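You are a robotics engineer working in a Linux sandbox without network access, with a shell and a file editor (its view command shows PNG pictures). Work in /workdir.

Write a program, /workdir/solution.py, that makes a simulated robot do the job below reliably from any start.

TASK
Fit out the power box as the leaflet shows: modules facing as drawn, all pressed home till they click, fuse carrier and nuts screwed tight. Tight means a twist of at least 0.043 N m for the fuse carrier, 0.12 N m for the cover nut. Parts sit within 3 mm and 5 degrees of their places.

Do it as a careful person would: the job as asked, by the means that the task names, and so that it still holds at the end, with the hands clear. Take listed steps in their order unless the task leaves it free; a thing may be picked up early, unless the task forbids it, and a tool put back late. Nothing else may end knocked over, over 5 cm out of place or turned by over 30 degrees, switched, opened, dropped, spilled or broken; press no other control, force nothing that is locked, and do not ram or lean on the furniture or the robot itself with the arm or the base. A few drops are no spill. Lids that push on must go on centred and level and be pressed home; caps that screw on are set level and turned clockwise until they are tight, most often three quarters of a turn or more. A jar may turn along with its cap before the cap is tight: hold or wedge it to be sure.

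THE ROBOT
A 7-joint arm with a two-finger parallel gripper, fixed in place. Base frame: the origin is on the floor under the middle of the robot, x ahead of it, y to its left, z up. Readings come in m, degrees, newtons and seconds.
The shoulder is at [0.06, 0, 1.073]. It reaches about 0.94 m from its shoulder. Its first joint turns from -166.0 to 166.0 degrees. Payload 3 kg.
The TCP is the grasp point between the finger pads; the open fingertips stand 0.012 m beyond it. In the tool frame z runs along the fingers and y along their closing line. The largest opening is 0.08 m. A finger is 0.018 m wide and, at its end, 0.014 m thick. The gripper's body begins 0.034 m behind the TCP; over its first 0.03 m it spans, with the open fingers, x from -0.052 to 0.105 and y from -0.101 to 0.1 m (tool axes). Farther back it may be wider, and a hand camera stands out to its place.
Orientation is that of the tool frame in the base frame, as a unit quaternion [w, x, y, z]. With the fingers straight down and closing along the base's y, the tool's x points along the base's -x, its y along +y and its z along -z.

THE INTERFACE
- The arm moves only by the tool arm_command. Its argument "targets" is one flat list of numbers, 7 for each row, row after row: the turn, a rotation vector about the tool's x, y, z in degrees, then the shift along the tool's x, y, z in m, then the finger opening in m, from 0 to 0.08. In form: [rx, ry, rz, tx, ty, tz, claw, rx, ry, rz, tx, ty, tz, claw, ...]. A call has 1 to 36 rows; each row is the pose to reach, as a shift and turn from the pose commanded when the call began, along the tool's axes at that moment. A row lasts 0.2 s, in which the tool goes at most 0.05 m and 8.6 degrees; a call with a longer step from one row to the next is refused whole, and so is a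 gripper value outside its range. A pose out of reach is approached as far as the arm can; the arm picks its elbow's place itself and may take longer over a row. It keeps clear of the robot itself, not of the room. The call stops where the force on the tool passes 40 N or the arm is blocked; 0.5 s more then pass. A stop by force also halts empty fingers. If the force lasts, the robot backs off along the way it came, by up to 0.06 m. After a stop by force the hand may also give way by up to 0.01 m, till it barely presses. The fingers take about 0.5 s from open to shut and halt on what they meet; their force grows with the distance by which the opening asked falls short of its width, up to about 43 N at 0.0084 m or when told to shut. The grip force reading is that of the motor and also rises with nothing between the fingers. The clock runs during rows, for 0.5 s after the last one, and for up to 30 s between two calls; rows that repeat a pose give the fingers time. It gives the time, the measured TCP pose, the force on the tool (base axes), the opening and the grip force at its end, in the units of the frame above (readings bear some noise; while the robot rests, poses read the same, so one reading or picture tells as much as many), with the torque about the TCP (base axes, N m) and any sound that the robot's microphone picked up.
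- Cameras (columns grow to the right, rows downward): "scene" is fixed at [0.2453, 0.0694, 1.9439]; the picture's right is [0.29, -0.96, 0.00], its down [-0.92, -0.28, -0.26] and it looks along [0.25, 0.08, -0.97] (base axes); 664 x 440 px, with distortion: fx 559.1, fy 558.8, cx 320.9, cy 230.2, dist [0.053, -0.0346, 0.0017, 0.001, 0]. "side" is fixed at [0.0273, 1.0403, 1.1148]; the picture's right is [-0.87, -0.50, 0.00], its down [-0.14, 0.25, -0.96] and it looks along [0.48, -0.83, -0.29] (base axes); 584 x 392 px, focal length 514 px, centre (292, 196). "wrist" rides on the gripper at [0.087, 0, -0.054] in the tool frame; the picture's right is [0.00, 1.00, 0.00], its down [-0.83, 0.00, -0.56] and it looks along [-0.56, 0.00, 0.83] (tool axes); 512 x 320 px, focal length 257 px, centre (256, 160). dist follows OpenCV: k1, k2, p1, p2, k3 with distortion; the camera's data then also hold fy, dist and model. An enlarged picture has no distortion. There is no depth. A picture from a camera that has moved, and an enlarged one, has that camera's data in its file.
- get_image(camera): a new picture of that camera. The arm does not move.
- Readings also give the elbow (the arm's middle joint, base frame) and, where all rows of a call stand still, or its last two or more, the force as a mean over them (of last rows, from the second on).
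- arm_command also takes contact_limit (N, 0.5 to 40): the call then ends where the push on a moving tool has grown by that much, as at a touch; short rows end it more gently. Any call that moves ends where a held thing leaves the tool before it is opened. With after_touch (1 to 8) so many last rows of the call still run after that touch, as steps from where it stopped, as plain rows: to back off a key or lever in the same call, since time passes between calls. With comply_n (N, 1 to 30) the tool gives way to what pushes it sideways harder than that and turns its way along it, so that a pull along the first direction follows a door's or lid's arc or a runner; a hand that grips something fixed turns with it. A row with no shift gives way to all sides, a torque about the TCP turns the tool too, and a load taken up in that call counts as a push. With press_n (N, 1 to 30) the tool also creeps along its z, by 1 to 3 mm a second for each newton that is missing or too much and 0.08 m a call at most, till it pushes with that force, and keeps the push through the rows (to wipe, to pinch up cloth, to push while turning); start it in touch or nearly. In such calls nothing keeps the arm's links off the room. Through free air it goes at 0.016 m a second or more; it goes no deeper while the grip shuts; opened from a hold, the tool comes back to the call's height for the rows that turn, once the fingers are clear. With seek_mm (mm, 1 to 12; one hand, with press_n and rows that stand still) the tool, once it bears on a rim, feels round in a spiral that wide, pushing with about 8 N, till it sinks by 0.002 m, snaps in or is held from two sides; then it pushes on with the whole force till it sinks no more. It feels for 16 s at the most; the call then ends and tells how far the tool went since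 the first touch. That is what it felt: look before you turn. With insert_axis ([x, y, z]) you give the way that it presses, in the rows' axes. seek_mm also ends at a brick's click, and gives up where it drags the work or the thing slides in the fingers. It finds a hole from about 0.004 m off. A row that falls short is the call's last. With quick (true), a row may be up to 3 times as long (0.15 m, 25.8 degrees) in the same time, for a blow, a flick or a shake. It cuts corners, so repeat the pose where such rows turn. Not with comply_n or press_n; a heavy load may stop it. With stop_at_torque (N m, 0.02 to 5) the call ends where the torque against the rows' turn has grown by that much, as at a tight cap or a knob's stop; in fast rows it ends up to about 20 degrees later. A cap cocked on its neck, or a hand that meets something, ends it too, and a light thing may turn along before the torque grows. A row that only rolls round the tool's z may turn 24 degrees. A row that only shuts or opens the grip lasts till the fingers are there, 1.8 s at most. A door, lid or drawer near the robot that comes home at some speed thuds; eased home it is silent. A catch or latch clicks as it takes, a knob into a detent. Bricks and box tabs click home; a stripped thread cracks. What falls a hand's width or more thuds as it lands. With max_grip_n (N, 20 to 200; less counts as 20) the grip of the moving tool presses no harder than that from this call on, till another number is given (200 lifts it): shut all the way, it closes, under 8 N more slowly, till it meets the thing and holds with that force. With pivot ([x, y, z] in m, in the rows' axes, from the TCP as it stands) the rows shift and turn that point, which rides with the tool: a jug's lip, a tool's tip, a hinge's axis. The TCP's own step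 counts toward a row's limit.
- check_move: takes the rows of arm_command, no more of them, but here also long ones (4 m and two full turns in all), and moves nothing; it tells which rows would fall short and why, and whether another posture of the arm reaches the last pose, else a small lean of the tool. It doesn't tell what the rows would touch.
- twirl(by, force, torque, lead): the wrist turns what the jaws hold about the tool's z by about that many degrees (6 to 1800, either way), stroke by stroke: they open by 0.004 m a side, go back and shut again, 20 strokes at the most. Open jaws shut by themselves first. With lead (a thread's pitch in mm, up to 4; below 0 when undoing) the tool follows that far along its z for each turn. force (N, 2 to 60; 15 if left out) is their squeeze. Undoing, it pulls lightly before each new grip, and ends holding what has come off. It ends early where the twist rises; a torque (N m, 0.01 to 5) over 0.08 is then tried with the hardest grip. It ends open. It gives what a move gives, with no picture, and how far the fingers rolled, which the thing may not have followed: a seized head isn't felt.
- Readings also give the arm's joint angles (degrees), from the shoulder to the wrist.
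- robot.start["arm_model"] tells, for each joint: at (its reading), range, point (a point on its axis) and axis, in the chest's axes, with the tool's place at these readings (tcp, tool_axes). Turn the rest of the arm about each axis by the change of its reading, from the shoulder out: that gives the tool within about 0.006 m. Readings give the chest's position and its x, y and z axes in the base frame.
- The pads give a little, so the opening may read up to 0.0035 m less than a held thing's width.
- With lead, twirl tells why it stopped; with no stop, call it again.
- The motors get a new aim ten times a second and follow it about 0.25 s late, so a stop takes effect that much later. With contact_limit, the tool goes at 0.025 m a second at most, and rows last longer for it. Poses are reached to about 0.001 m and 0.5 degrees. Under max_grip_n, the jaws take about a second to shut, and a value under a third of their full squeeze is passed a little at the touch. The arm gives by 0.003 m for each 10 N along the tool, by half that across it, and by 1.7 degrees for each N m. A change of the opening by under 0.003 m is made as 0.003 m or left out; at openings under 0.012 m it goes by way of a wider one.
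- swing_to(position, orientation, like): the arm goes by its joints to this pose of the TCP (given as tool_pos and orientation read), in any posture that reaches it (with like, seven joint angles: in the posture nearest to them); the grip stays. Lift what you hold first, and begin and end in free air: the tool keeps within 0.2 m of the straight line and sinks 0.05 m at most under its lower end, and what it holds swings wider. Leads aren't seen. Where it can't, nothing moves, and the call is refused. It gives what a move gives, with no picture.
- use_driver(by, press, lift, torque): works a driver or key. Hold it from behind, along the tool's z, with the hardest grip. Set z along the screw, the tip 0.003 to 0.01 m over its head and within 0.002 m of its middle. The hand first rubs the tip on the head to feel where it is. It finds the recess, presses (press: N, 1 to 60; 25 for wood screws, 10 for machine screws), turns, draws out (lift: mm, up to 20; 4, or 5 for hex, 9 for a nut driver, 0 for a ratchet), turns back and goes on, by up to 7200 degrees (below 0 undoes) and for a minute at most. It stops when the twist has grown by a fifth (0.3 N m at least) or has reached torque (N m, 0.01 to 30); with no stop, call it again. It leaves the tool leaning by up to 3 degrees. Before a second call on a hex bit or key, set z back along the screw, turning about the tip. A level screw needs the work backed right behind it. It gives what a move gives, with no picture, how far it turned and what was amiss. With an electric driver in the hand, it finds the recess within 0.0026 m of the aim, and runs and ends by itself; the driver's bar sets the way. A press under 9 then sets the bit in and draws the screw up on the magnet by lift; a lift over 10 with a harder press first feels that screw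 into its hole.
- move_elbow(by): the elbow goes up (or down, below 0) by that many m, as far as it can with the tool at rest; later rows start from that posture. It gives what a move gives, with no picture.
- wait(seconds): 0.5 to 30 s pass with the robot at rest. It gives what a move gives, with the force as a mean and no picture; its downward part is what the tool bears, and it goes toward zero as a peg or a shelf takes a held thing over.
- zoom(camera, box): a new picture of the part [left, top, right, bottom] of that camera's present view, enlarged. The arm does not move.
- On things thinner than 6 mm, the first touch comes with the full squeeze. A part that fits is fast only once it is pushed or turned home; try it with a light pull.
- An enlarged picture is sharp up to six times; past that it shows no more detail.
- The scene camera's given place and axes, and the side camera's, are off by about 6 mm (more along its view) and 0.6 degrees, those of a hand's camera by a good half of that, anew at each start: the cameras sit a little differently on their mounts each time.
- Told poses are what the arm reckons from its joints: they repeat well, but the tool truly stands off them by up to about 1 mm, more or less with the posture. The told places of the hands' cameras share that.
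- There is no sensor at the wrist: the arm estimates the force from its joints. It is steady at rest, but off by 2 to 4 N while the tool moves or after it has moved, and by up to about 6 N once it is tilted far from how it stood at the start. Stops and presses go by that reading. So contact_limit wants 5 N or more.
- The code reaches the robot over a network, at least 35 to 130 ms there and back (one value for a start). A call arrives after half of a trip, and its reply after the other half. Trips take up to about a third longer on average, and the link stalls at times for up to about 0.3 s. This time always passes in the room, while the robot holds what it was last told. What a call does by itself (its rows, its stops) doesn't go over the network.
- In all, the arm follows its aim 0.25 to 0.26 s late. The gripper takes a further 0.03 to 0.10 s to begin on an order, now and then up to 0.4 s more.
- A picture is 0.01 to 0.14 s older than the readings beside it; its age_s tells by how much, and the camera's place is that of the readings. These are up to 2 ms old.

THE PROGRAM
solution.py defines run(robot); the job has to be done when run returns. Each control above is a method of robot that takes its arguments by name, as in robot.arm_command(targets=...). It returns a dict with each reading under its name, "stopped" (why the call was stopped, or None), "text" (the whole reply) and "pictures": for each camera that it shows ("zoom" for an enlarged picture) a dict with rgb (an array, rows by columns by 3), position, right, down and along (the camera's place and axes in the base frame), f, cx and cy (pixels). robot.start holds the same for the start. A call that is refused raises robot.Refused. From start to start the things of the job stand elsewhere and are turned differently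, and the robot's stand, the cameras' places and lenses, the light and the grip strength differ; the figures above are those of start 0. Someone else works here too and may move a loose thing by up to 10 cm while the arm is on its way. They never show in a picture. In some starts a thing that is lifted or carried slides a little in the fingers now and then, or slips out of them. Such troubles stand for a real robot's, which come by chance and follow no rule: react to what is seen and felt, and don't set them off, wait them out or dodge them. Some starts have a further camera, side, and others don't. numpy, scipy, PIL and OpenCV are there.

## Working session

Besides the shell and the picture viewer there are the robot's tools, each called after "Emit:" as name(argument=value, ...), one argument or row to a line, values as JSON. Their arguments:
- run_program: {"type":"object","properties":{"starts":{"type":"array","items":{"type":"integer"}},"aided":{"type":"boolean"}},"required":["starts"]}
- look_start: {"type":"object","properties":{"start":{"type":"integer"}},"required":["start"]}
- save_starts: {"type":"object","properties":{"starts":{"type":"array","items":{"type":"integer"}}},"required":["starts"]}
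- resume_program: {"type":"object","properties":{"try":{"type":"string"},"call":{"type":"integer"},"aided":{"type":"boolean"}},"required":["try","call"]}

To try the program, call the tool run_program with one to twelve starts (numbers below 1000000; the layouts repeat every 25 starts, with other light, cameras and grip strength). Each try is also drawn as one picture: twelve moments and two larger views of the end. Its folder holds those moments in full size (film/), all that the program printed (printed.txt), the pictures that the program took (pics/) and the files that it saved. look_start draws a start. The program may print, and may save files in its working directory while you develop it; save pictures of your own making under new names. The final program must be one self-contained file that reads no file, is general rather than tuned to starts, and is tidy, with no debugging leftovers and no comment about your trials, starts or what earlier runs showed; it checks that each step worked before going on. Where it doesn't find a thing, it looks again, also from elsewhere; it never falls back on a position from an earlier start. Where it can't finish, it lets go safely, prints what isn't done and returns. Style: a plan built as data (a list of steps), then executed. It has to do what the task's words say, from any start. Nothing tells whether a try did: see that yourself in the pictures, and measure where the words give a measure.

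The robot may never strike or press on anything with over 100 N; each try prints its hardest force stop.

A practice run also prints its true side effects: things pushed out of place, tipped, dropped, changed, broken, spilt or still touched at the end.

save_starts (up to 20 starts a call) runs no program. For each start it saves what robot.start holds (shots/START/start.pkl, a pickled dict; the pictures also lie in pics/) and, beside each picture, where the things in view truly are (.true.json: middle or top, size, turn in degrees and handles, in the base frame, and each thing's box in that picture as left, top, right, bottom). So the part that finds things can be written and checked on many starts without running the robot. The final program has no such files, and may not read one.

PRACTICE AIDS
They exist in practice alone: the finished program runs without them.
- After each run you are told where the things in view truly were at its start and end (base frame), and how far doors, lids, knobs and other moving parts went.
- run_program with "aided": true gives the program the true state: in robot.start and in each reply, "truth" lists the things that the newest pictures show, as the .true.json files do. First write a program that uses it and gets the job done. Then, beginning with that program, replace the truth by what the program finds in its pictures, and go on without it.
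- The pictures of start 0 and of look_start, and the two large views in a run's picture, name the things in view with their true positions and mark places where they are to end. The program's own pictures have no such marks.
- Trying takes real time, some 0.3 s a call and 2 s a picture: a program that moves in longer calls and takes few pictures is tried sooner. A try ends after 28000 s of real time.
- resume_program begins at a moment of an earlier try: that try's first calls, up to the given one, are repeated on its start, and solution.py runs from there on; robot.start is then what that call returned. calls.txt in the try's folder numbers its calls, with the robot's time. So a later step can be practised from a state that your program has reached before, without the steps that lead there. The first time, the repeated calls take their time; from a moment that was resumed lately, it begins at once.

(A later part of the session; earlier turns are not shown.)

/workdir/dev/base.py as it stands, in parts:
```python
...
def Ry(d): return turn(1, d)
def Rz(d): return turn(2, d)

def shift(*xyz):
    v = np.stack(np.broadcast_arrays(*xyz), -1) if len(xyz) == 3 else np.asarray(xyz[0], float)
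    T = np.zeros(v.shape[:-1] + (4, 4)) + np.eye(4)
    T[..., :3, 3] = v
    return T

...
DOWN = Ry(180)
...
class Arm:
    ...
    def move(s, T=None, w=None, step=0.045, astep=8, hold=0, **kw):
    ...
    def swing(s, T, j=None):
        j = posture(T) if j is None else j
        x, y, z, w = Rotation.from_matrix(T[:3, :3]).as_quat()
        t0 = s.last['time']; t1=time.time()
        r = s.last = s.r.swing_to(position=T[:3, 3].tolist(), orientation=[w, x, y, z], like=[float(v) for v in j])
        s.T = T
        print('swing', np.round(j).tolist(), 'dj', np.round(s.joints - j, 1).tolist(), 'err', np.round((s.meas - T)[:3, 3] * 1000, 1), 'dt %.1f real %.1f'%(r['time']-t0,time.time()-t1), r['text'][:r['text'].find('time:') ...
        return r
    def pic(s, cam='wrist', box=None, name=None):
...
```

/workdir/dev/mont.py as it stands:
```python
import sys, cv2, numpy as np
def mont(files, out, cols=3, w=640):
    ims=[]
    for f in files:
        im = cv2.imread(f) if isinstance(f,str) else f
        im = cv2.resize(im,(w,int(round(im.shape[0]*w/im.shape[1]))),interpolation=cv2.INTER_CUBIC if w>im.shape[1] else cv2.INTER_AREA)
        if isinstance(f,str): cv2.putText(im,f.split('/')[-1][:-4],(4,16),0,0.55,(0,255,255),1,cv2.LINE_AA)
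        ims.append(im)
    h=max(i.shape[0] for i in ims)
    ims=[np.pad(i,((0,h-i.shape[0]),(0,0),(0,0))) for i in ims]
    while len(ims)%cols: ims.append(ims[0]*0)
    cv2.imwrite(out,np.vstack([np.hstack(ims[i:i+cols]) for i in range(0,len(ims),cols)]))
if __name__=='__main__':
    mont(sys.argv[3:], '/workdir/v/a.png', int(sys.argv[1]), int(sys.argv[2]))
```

View /workdir/v/a.png

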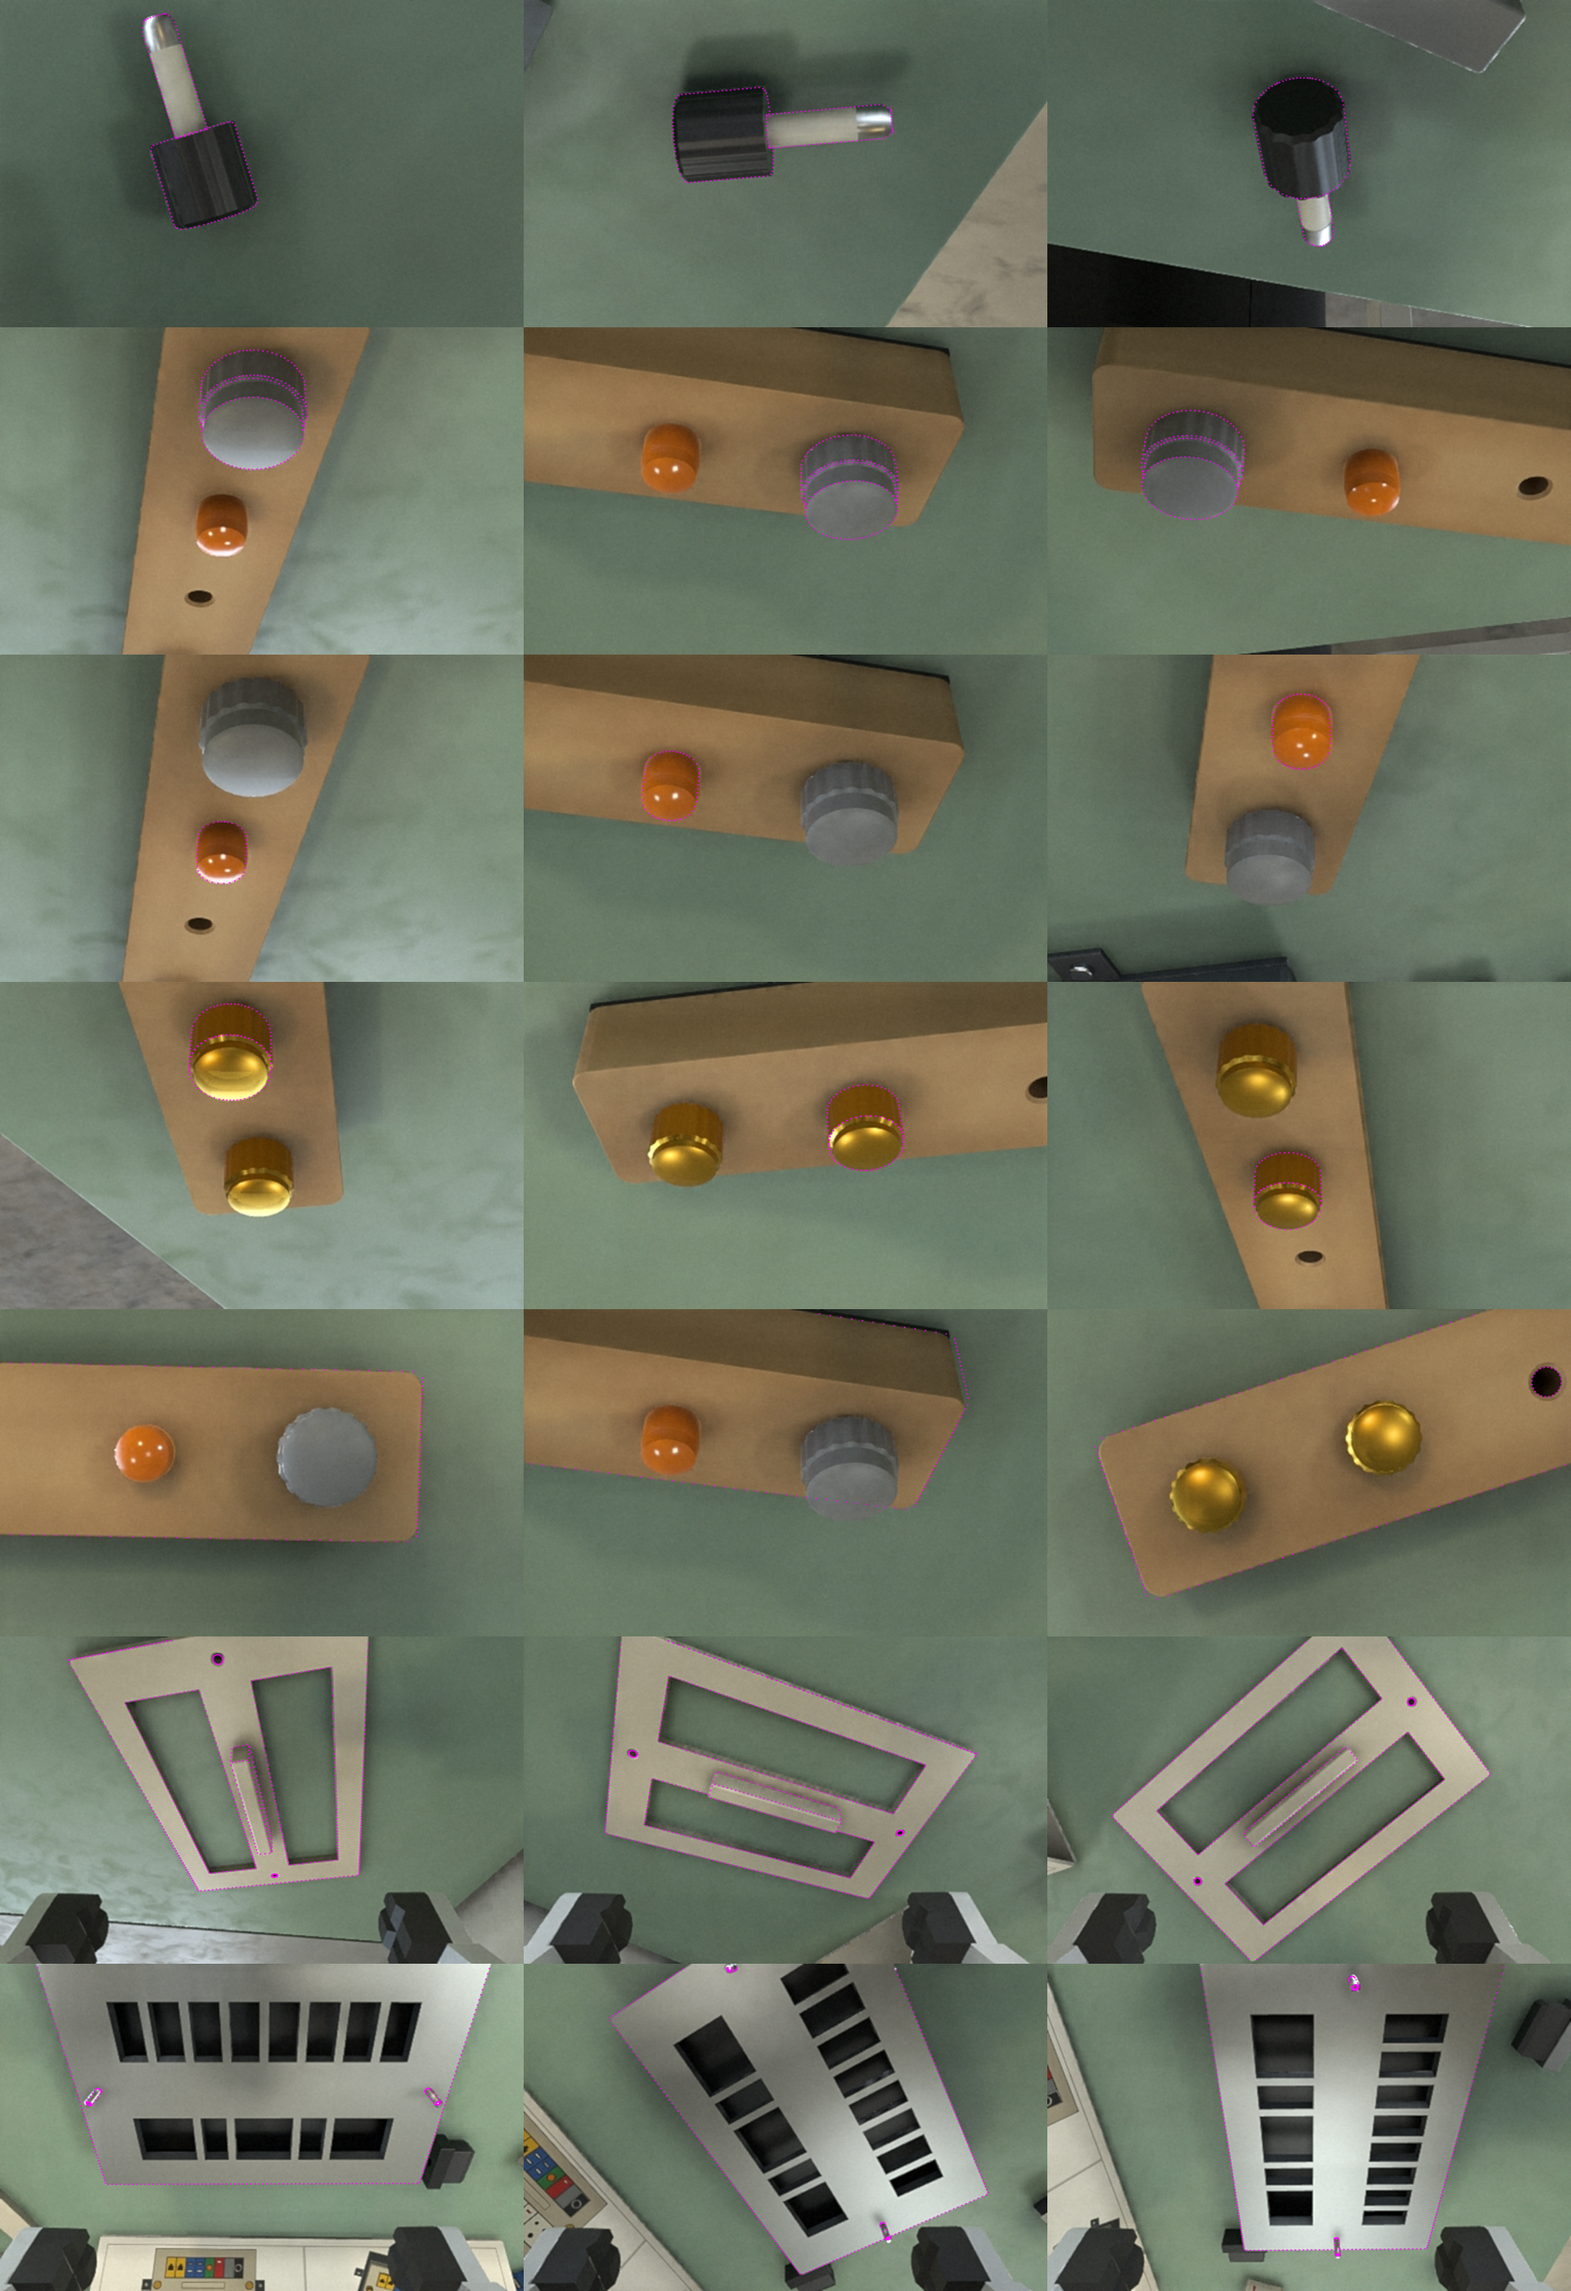

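```bash
cd /workdir; cat >> dev/base.py <<'EOF'

def brief(r, tag=''):
    t = r['text']
    extra = [l for l in t.split('\n') if not l.startswith(('time','tool_pos','orientation','wrist_','width','grip_force','joint','elbow','chest'))]
    print(tag, 't=%.1f'%r['time'], np.round(np.array(r['tool_pos'])*1000,1).tolist(), 'F',r['wrist_force'], 'T',r['wrist_torque'], 'w',r['width'], 'g',r['grip_force'], extra, [k for k in r if k not in ('stopped','text','time','tool_pos','orientation','wrist_force','wrist_torque','width','grip_force','joint angles','elbow',"joints allow a turn about the tool's z of",'chest position','chest axes','pictures','truth')])
def up(h): return shift(0,0,h)
EOF
cat dev/base.py > solution.py; cat >> solution.py <<'EOF'
def run(robot):
    a = Arm(robot)
    B=shift(.5429,.0994,.785)@Rz(-90)
    a.swing(shift(.4,0,1.05)@DOWN)
    for pitch,yaw in [(0,0),(-20,90),(-25,90),(-30,90),(-36,90),(45,-90),(52,-90),(58,-90),(64,-90),(70,-90)]:
        T=shift(.50,-.40,.74)@Rz(yaw)@DOWN@Ry(pitch)
        a.swing(up(.12)@T); a.move(up(.06)@T,w=0.045,hold=2)
        r=a.move(up(.0)@T,step=.004,contact_limit=6); brief(r,f'pitch {pitch}')
        if pitch in (-30,58): a.pic('side',[250,120,400,220],f'tilt{pitch}')
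        a.move(up(.12)@T)
    a.move(up(.25)@T)
    a.swing(shift(.4,0,1.05)@DOWN)
    M=shift(.396,.3055,.760)@Rz(17.07)
    G=shift(0,0,.0135)@DOWN
    a.swing(up(.12)@M@G); a.move(up(.04)@M@G,w=.06,hold=1); a.pic(name='pre')
    brief(a.move(M@G,step=.01,hold=2)); a.pic(name='at')
    brief(a.move(w=0.0,hold=2),'shut'); a.pic(name='shut')
    brief(a.move(up(.12)@M@G,hold=2)); a.pic(name='lifted')
    S=B@shift(-.069,.039,0)
    a.swing(up(.1)@S@G)
    brief(a.move(up(.026)@S@G,hold=3),'hover'); a.pic(name='hover'); a.pic(box=[128,130,384,290],name='hoverz')
    for z in [20,17,14,11,8,6,4,3,2,1,0,-1,-2,-3,-4,-5,-6]:
        r=a.move(up(z/1000)@S@G,hold=2); brief(r,f'z {z}')
        if 'click' in r['text']: break
    a.pic(name='seated')
    brief(a.move(w=.055,hold=1),'open')
    brief(a.move(up(.1)@S@G,hold=2)); a.pic(name='after')
    print([t for t in a.last['truth'] if 'socket' in t['name']])
EOF
```

```text
(no output)
```

Emit:
run_program(
  starts=[0],
  aided=true,
)

```text
start 0: the program ran to its end; ended at 122 s after 79 calls; force stops 0; side effects: none; picture: runs/007_start0/film.png
truly, at the start (base frame, m): cover plate middle [0.726, -0.257, 0.753], turned -70.0 degrees; socket module middle [0.352, 0.405, 0.756], turned 13.0 degrees; switch module middle [0.624, 0.351, 0.75], turned 65.0 degrees; socket module middle [0.396, 0.306, 0.756], turned 17.0 degrees; switch module middle [0.664, 0.512, 0.75], turned 39.0 degrees; dimmer module middle [0.498, 0.424, 0.76], turned -27.0 degrees; fuse module middle [0.631, 0.26, 0.751], turned 90.0 degrees; blank module middle [0.401, 0.034, 0.75], turned -12.0 degrees; main switch module middle [0.333, 0.564, 0.75], turned 72.0 degrees; lamp module middle [0.411, 0.612, 0.751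], turned 23.0 degrees; charger module middle [0.609, 0.433, 0.75], turned -114.0 degrees; charger module middle [0.814, 0.406, 0.75], turned 42.0 degrees; data module middle [0.426, 0.528, 0.75], turned -60.0 degrees; data module middle [0.349, 0.494, 0.75], turned -104.0 degrees; dimmer knob middle [0.441, -0.129, 0.776], turned 157.0 degrees; lamp lens middle [0.423, -0.171, 0.774], turned 157.0 degrees
truly, at the end (base frame, m): cover plate middle [0.726, -0.257, 0.753], turned -70.0 degrees; socket module middle [0.352, 0.405, 0.756], turned 13.0 degrees; switch module middle [0.624, 0.351, 0.75], turned 65.0 degrees; socket module middle [0.582, 0.168, 0.782], turned -90.0 degrees; switch module middle [0.664, 0.512, 0.75], turned 39.0 degrees; dimmer module middle [0.498, 0.424, 0.76], turned -27.0 degrees; fuse module middle [0.631, 0.26, 0.751], turned 90.0 degrees; blank module middle [0.401, 0.034, 0.75], turned -12.0 degrees; main switch module middle [0.333, 0.564, 0.75], turned 72.0 degrees; lamp module middle [0.411, 0.612, 0.751], turned 23.0 degrees; charger module middle [0.609, 0.433, 0.75], turned -114.0 degrees; charger module middle [0.814, 0.406, 0.75], turned 42.0 degrees; data module middle [0.426, 0.528, 0.75], turned -60.0 degrees; data module middle [0.349, 0.494, 0.75], turned -104.0 degrees; dimmer knob middle [0.441, -0.129, 0.776], turned 157.0 degrees; lamp lens middle [0.423, -0.171, 0.774], turned 157.0 degrees
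g 42.9 ['mean force: [-0.47, 0.48, 1.35]'] ['mean force']
z 8 t=104.0 [581.8, 168.8, 806.2] F [-0.4, 0.8, 1.4] T [-0.09, 0.04, 0.0] w 0.0439 g 43.1 ['mean force: [-0.5, 0.96, 1.26]'] ['mean force']
z 6 t=105.2 [581.8, 168.7, 804.7] F [-0.7, 1.0, 1.5] T [-0.1, -0.02, 0.0] w 0.0439 g 43.2 ['mean force: [-0.75, 0.95, 1.56]'] ['mean force']
z 4 t=106.4 [581.6, 168.8, 802.8] F [-1.1, 0.7, 1.8] T [-0.1, -0.06, -0.03] w 0.0439 g 43.4 ['mean force: [-1.06, 0.69, 1.88]'] ['mean force']
z 3 t=107.6 [581.7, 168.9, 801.7] F [-0.7, 0.7, 2.3] T [-0.07, -0.01, -0.01] w 0.0439 g 43.2 ['mean force: [-0.85, 0.8, 2.1]'] ['mean force']
z 2 t=108.8 [581.9, 168.8, 800.3] F [-0.7, 1.2, 2.2] T [-0.14, 0.01, -0.01] w 0.0439 g 43.3 ['mean force: [-0.67, 1.18, 2.16]'] ['mean force']
z 1 t=110.0 [582.2, 168.7, 799.8] F [-0.9, 3.5, 3.5] T [-0.06, -0.01, -0.05] w 0.0439 g 42.5 ['mean force: [-0.99, 2.74, 3.39]'] ['mean force']
z 0 t=111.2 [582.4, 168.7, 799.5] F [-1.3, 1.7, 5.1] T [-0.06, -0.05, -0.03] w 0.0439 g 42.8 ['mean force: [-1.28, 1.81, 5.03]'] ['mean force']
z -1 t=112.4 [582.6, 168.8, 799.5] F [-1.8, 1.5, 7.3] T [-0.06, -0.02, -0.03] w 0.0439 g 43.0 ['mean force: [-1.96, 1.46, 7.37]'] ['mean force']
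z -2 t=113.6 [582.5, 168.8, 799.4] F [-1.0, 1.7, 9.1] T [-0.07, -0.03, -0.03] w 0.0439 g 43.0 ['mean force: [-0.75, 1.74, 9.18]'] ['mean force']
z -3 t=114.8 [582.8, 169.0, 799.4] F [-3.1, 1.1, 11.7] T [-0.06, 0.01, -0.02] w 0.0439 g 43.2 ['mean force: [-3.41, 1.05, 11.89]'] ['mean force']
z -4 t=116.0 [582.7, 169.0, 799.4] F [-2.4, 1.4, 13.7] T [-0.09, -0.01, -0.02] w 0.0439 g 43.0 ['mean force: [-2.36, 1.24, 13.71]'] ['mean force']
z -5 t=117.2 [582.8, 169.1, 799.3] F [-2.9, 1.0, 16.0] T [-0.08, 0.02, -0.02] w 0.0439 g 42.7 ['mean force: [-3.09, 0.97, 16.08]'] ['mean force']
z -6 t=118.4 [582.8, 169.0, 799.3] F [-4.7, 2.4, 18.5] T [-0.08, 0.02, -0.04] w 0.0439 g 42.8 ['mean force: [-4.66, 2.28, 18.54]'] ['mean force']
open t=120.7 [582.5, 168.8, 799.5] F [-0.3, 1.2, 1.9] T [-0.15, 0.0, -0.06] w 0.055 g 0.0 ['mean force: [-0.35, 0.97, 2.05]'] ['mean force']
 t=122.3 [581.5, 168.2, 897.8] F [-0.8, 0.0, -0.1] T [0.04, -0.03, 0.03] w 0.055 g 0.1 ['mean force: [-0.87, 0.04, 0.33]'] ['mean force']
[{'name': 'socket module', 'centre': [0.352, 0.405, 0.756], 'size': [0.045, 0.045, 0.032], 'yaw': 13.0, 'tilt': 0, 'foot_top_z': [0.74, 0.772]}, {'name': 'socket module', 'centre': [0.582, 0.168, 0.782], 'size': [0.045, 0.045, 0.032], 'yaw': -90.0, 'tilt': 0, 'foot_top_z': [0.766, 0.798]}]
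```

```bash
cd /workdir/runs/007_start0; grep -v ^swing printed.txt | cut -c1-330 | head -36; python3 ../../dev/mont.py 3 640 pre.png at.png shut.png lifted.png hover.png hoverz.png seated.png after.png
```

```text
pitch 0 t=10.3 [499.8, -400.4, 752.3] F [-0.7, 1.0, 3.8] T [-0.07, 0.02, 0.06] w 0.0451 g 0.4 ["stopped in row 15: the force on the tool changed by as much as was asked; the commanded pose now lies on the row's line, as far along as the tool got"] ['stopped in row 15']
pitch -20 t=19.5 [500.2, -400.3, 754.7] F [-0.7, -0.6, 3.1] T [-0.15, -0.07, 0.0] w 0.0449 g 0.0 ["stopped in row 14: the force on the tool changed by as much as was asked; the commanded pose now lies on the row's line, as far along as the tool got"] ['stopped in row 14']
pitch -25 t=26.5 [499.6, -399.9, 754.9] F [-1.1, -0.2, 2.5] T [-0.22, -0.09, -0.02] w 0.0451 g 0.0 ["stopped in row 14: the force on the tool changed by as much as was asked; the commanded pose now lies on the row's line, as far along as the tool got"] ['stopped in row 14']
pitch -30 t=33.5 [500.1, -400.4, 755.2] F [-1.1, -0.3, 2.9] T [-0.23, -0.04, -0.07] w 0.0449 g 0.1 ["stopped in row 14: the force on the tool changed by as much as was asked; the commanded pose now lies on the row's line, as far along as the tool got"] ['stopped in row 14']
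pitch -36 t=40.6 [500.2, -400.0, 756.1] F [-1.3, 0.9, 4.2] T [-0.44, -0.06, -0.04] w 0.0451 g 0.1 ["stopped in row 14: the force on the tool changed by as much as was asked; the commanded pose now lies on the row's line, as far along as the tool got"] ['stopped in row 14']
pitch 45 t=51.7 [499.9, -400.4, 754.8] F [-0.5, -1.2, 3.9] T [-0.31, -0.16, 0.04] w 0.0451 g 0.0 ["stopped in row 14: the force on the tool changed by as much as was asked; the commanded pose now lies on the row's line, as far along as the tool got"] ['stopped in row 14']
pitch 52 t=58.8 [500.5, -400.2, 754.7] F [-1.0, -0.8, 2.7] T [-0.3, -0.17, -0.13] w 0.0451 g 0.1 ["stopped in row 14: the force on the tool changed by as much as was asked; the commanded pose now lies on the row's line, as far along as the tool got"] ['stopped in row 14']
pitch 58 t=65.5 [499.8, -400.0, 760.0] F [-0.7, -0.5, 3.0] T [-0.45, -0.21, -0.12] w 0.0451 g 0.1 ["stopped in row 12: the force on the tool changed by as much as was asked; the commanded pose now lies on the row's line, as far along as the tool got"] ['stopped in row 12']
pitch 64 t=72.0 [500.1, -399.9, 767.0] F [0.0, -0.8, 3.6] T [-0.4, -0.14, -0.04] w 0.0451 g 0.0 ["stopped in row 11: the force on the tool changed by as much as was asked; the commanded pose now lies on the row's line, as far along as the tool got"] ['stopped in row 11']
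pitch 70 t=78.2 [499.8, -400.4, 773.3] F [-0.5, -0.8, 1.5] T [-0.24, -0.11, -0.08] w 0.0451 g 0.0 ["stopped in row 9: the force on the tool changed by as much as was asked; the commanded pose now lies on the row's line, as far along as the tool got"] ['stopped in row 9']
 t=89.7 [396.0, 305.9, 773.9] F [-0.2, -0.1, 2.0] T [-0.08, 0.07, 0.04] w 0.06 g 0.0 ['mean force: [-0.15, 0.13, 1.89]'] ['mean force']
shut t=91.7 [395.7, 305.8, 773.2] F [-0.6, -0.1, 1.9] T [-0.06, 0.05, 0.07] w 0.0439 g 43.5 ['mean force: [-0.46, -0.04, 2.03]'] ['mean force']
 t=93.5 [396.1, 305.3, 893.6] F [-0.5, 0.8, -0.7] T [-0.21, -0.03, 0.09] w 0.0439 g 43.1 ['mean force: [-0.58, 0.46, -0.41]'] ['mean force']
hover t=97.7 [581.8, 168.5, 824.6] F [-1.1, -0.2, 0.5] T [-0.13, -0.06, 0.04] w 0.0439 g 42.6 ['mean force: [-0.8, -0.06, 0.27]'] ['mean force']
z 20 t=99.1 [581.7, 168.5, 818.7] F [-0.2, 0.3, 0.9] T [-0.13, 0.03, 0.03] w 0.0439 g 42.7 ['mean force: [-0.33, 0.43, 0.94]'] ['mean force']
z 17 t=100.3 [581.7, 168.4, 815.8] F [-0.3, 0.2, 0.7] T [-0.1, 0.04, 0.05] w 0.0439 g 43.3 ['mean force: [-0.02, 0.04, 0.69]'] ['mean force']
z 14 t=101.5 [581.6, 168.8, 812.1] F [0.5, 1.0, 0.8] T [-0.08, 0.07, 0.05] w 0.0439 g 42.8 ['mean force: [0.32, 1.02, 0.79]'] ['mean force']
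z 11 t=102.8 [581.9, 168.9, 809.7] F [-0.3, 0.2, 1.4] T [-0.05, 0.06, 0.04] w 0.0439 g 42.9 ['mean force: [-0.47, 0.48, 1.35]'] ['mean force']
z 8 t=104.0 [581.8, 168.8, 806.2] F [-0.4, 0.8, 1.4] T [-0.09, 0.04, 0.0] w 0.0439 g 43.1 ['mean force: [-0.5, 0.96, 1.26]'] ['mean force']
z 6 t=105.2 [581.8, 168.7, 804.7] F [-0.7, 1.0, 1.5] T [-0.1, -0.02, 0.0] w 0.0439 g 43.2 ['mean force: [-0.75, 0.95, 1.56]'] ['mean force']
z 4 t=106.4 [581.6, 168.8, 802.8] F [-1.1, 0.7, 1.8] T [-0.1, -0.06, -0.03] w 0.0439 g 43.4 ['mean force: [-1.06, 0.69, 1.88]'] ['mean force']
z 3 t=107.6 [581.7, 168.9, 801.7] F [-0.7, 0.7, 2.3] T [-0.07, -0.01, -0.01] w 0.0439 g 43.2 ['mean force: [-0.85, 0.8, 2.1]'] ['mean force']
z 2 t=108.8 [581.9, 168.8, 800.3] F [-0.7, 1.2, 2.2] T [-0.14, 0.01, -0.01] w 0.0439 g 43.3 ['mean force: [-0.67, 1.18, 2.16]'] ['mean force']
z 1 t=110.0 [582.2, 168.7, 799.8] F [-0.9, 3.5, 3.5] T [-0.06, -0.01, -0.05] w 0.0439 g 42.5 ['mean force: [-0.99, 2.74, 3.39]'] ['mean force']
z 0 t=111.2 [582.4, 168.7, 799.5] F [-1.3, 1.7, 5.1] T [-0.06, -0.05, -0.03] w 0.0439 g 42.8 ['mean force: [-1.28, 1.81, 5.03]'] ['mean force']
z -1 t=112.4 [582.6, 168.8, 799.5] F [-1.8, 1.5, 7.3] T [-0.06, -0.02, -0.03] w 0.0439 g 43.0 ['mean force: [-1.96, 1.46, 7.37]'] ['mean force']
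z -2 t=113.6 [582.5, 168.8, 799.4] F [-1.0, 1.7, 9.1] T [-0.07, -0.03, -0.03] w 0.0439 g 43.0 ['mean force: [-0.75, 1.74, 9.18]'] ['mean force']
z -3 t=114.8 [582.8, 169.0, 799.4] F [-3.1, 1.1, 11.7] T [-0.06, 0.01, -0.02] w 0.0439 g 43.2 ['mean force: [-3.41, 1.05, 11.89]'] ['mean force']
z -4 t=116.0 [582.7, 169.0, 799.4] F [-2.4, 1.4, 13.7] T [-0.09, -0.01, -0.02] w 0.0439 g 43.0 ['mean force: [-2.36, 1.24, 13.71]'] ['mean force']
z -5 t=117.2 [582.8, 169.1, 799.3] F [-2.9, 1.0, 16.0] T [-0.08, 0.02, -0.02] w 0.0439 g 42.7 ['mean force: [-3.09, 0.97, 16.08]'] ['mean force']
z -6 t=118.4 [582.8, 169.0, 799.3] F [-4.7, 2.4, 18.5] T [-0.08, 0.02, -0.04] w 0.0439 g 42.8 ['mean force: [-4.66, 2.28, 18.54]'] ['mean force']
open t=120.7 [582.5, 168.8, 799.5] F [-0.3, 1.2, 1.9] T [-0.15, 0.0, -0.06] w 0.055 g 0.0 ['mean force: [-0.35, 0.97, 2.05]'] ['mean force']
 t=122.3 [581.5, 168.2, 897.8] F [-0.8, 0.0, -0.1] T [0.04, -0.03, 0.03] w 0.055 g 0.1 ['mean force: [-0.87, 0.04, 0.33]'] ['mean force']
[{'name': 'socket module', 'centre': [0.352, 0.405, 0.756], 'size': [0.045, 0.045, 0.032], 'yaw': 13.0, 'tilt': 0, 'foot_top_z': [0.74, 0.772]}, {'name': 'socket module', 'centre': [0.582, 0.168, 0.782], 'size': [0.045, 0.045, 0.032], 'yaw': -90.0, 'tilt': 0, 'foot_top_z': [0.766, 0.798]}]
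```

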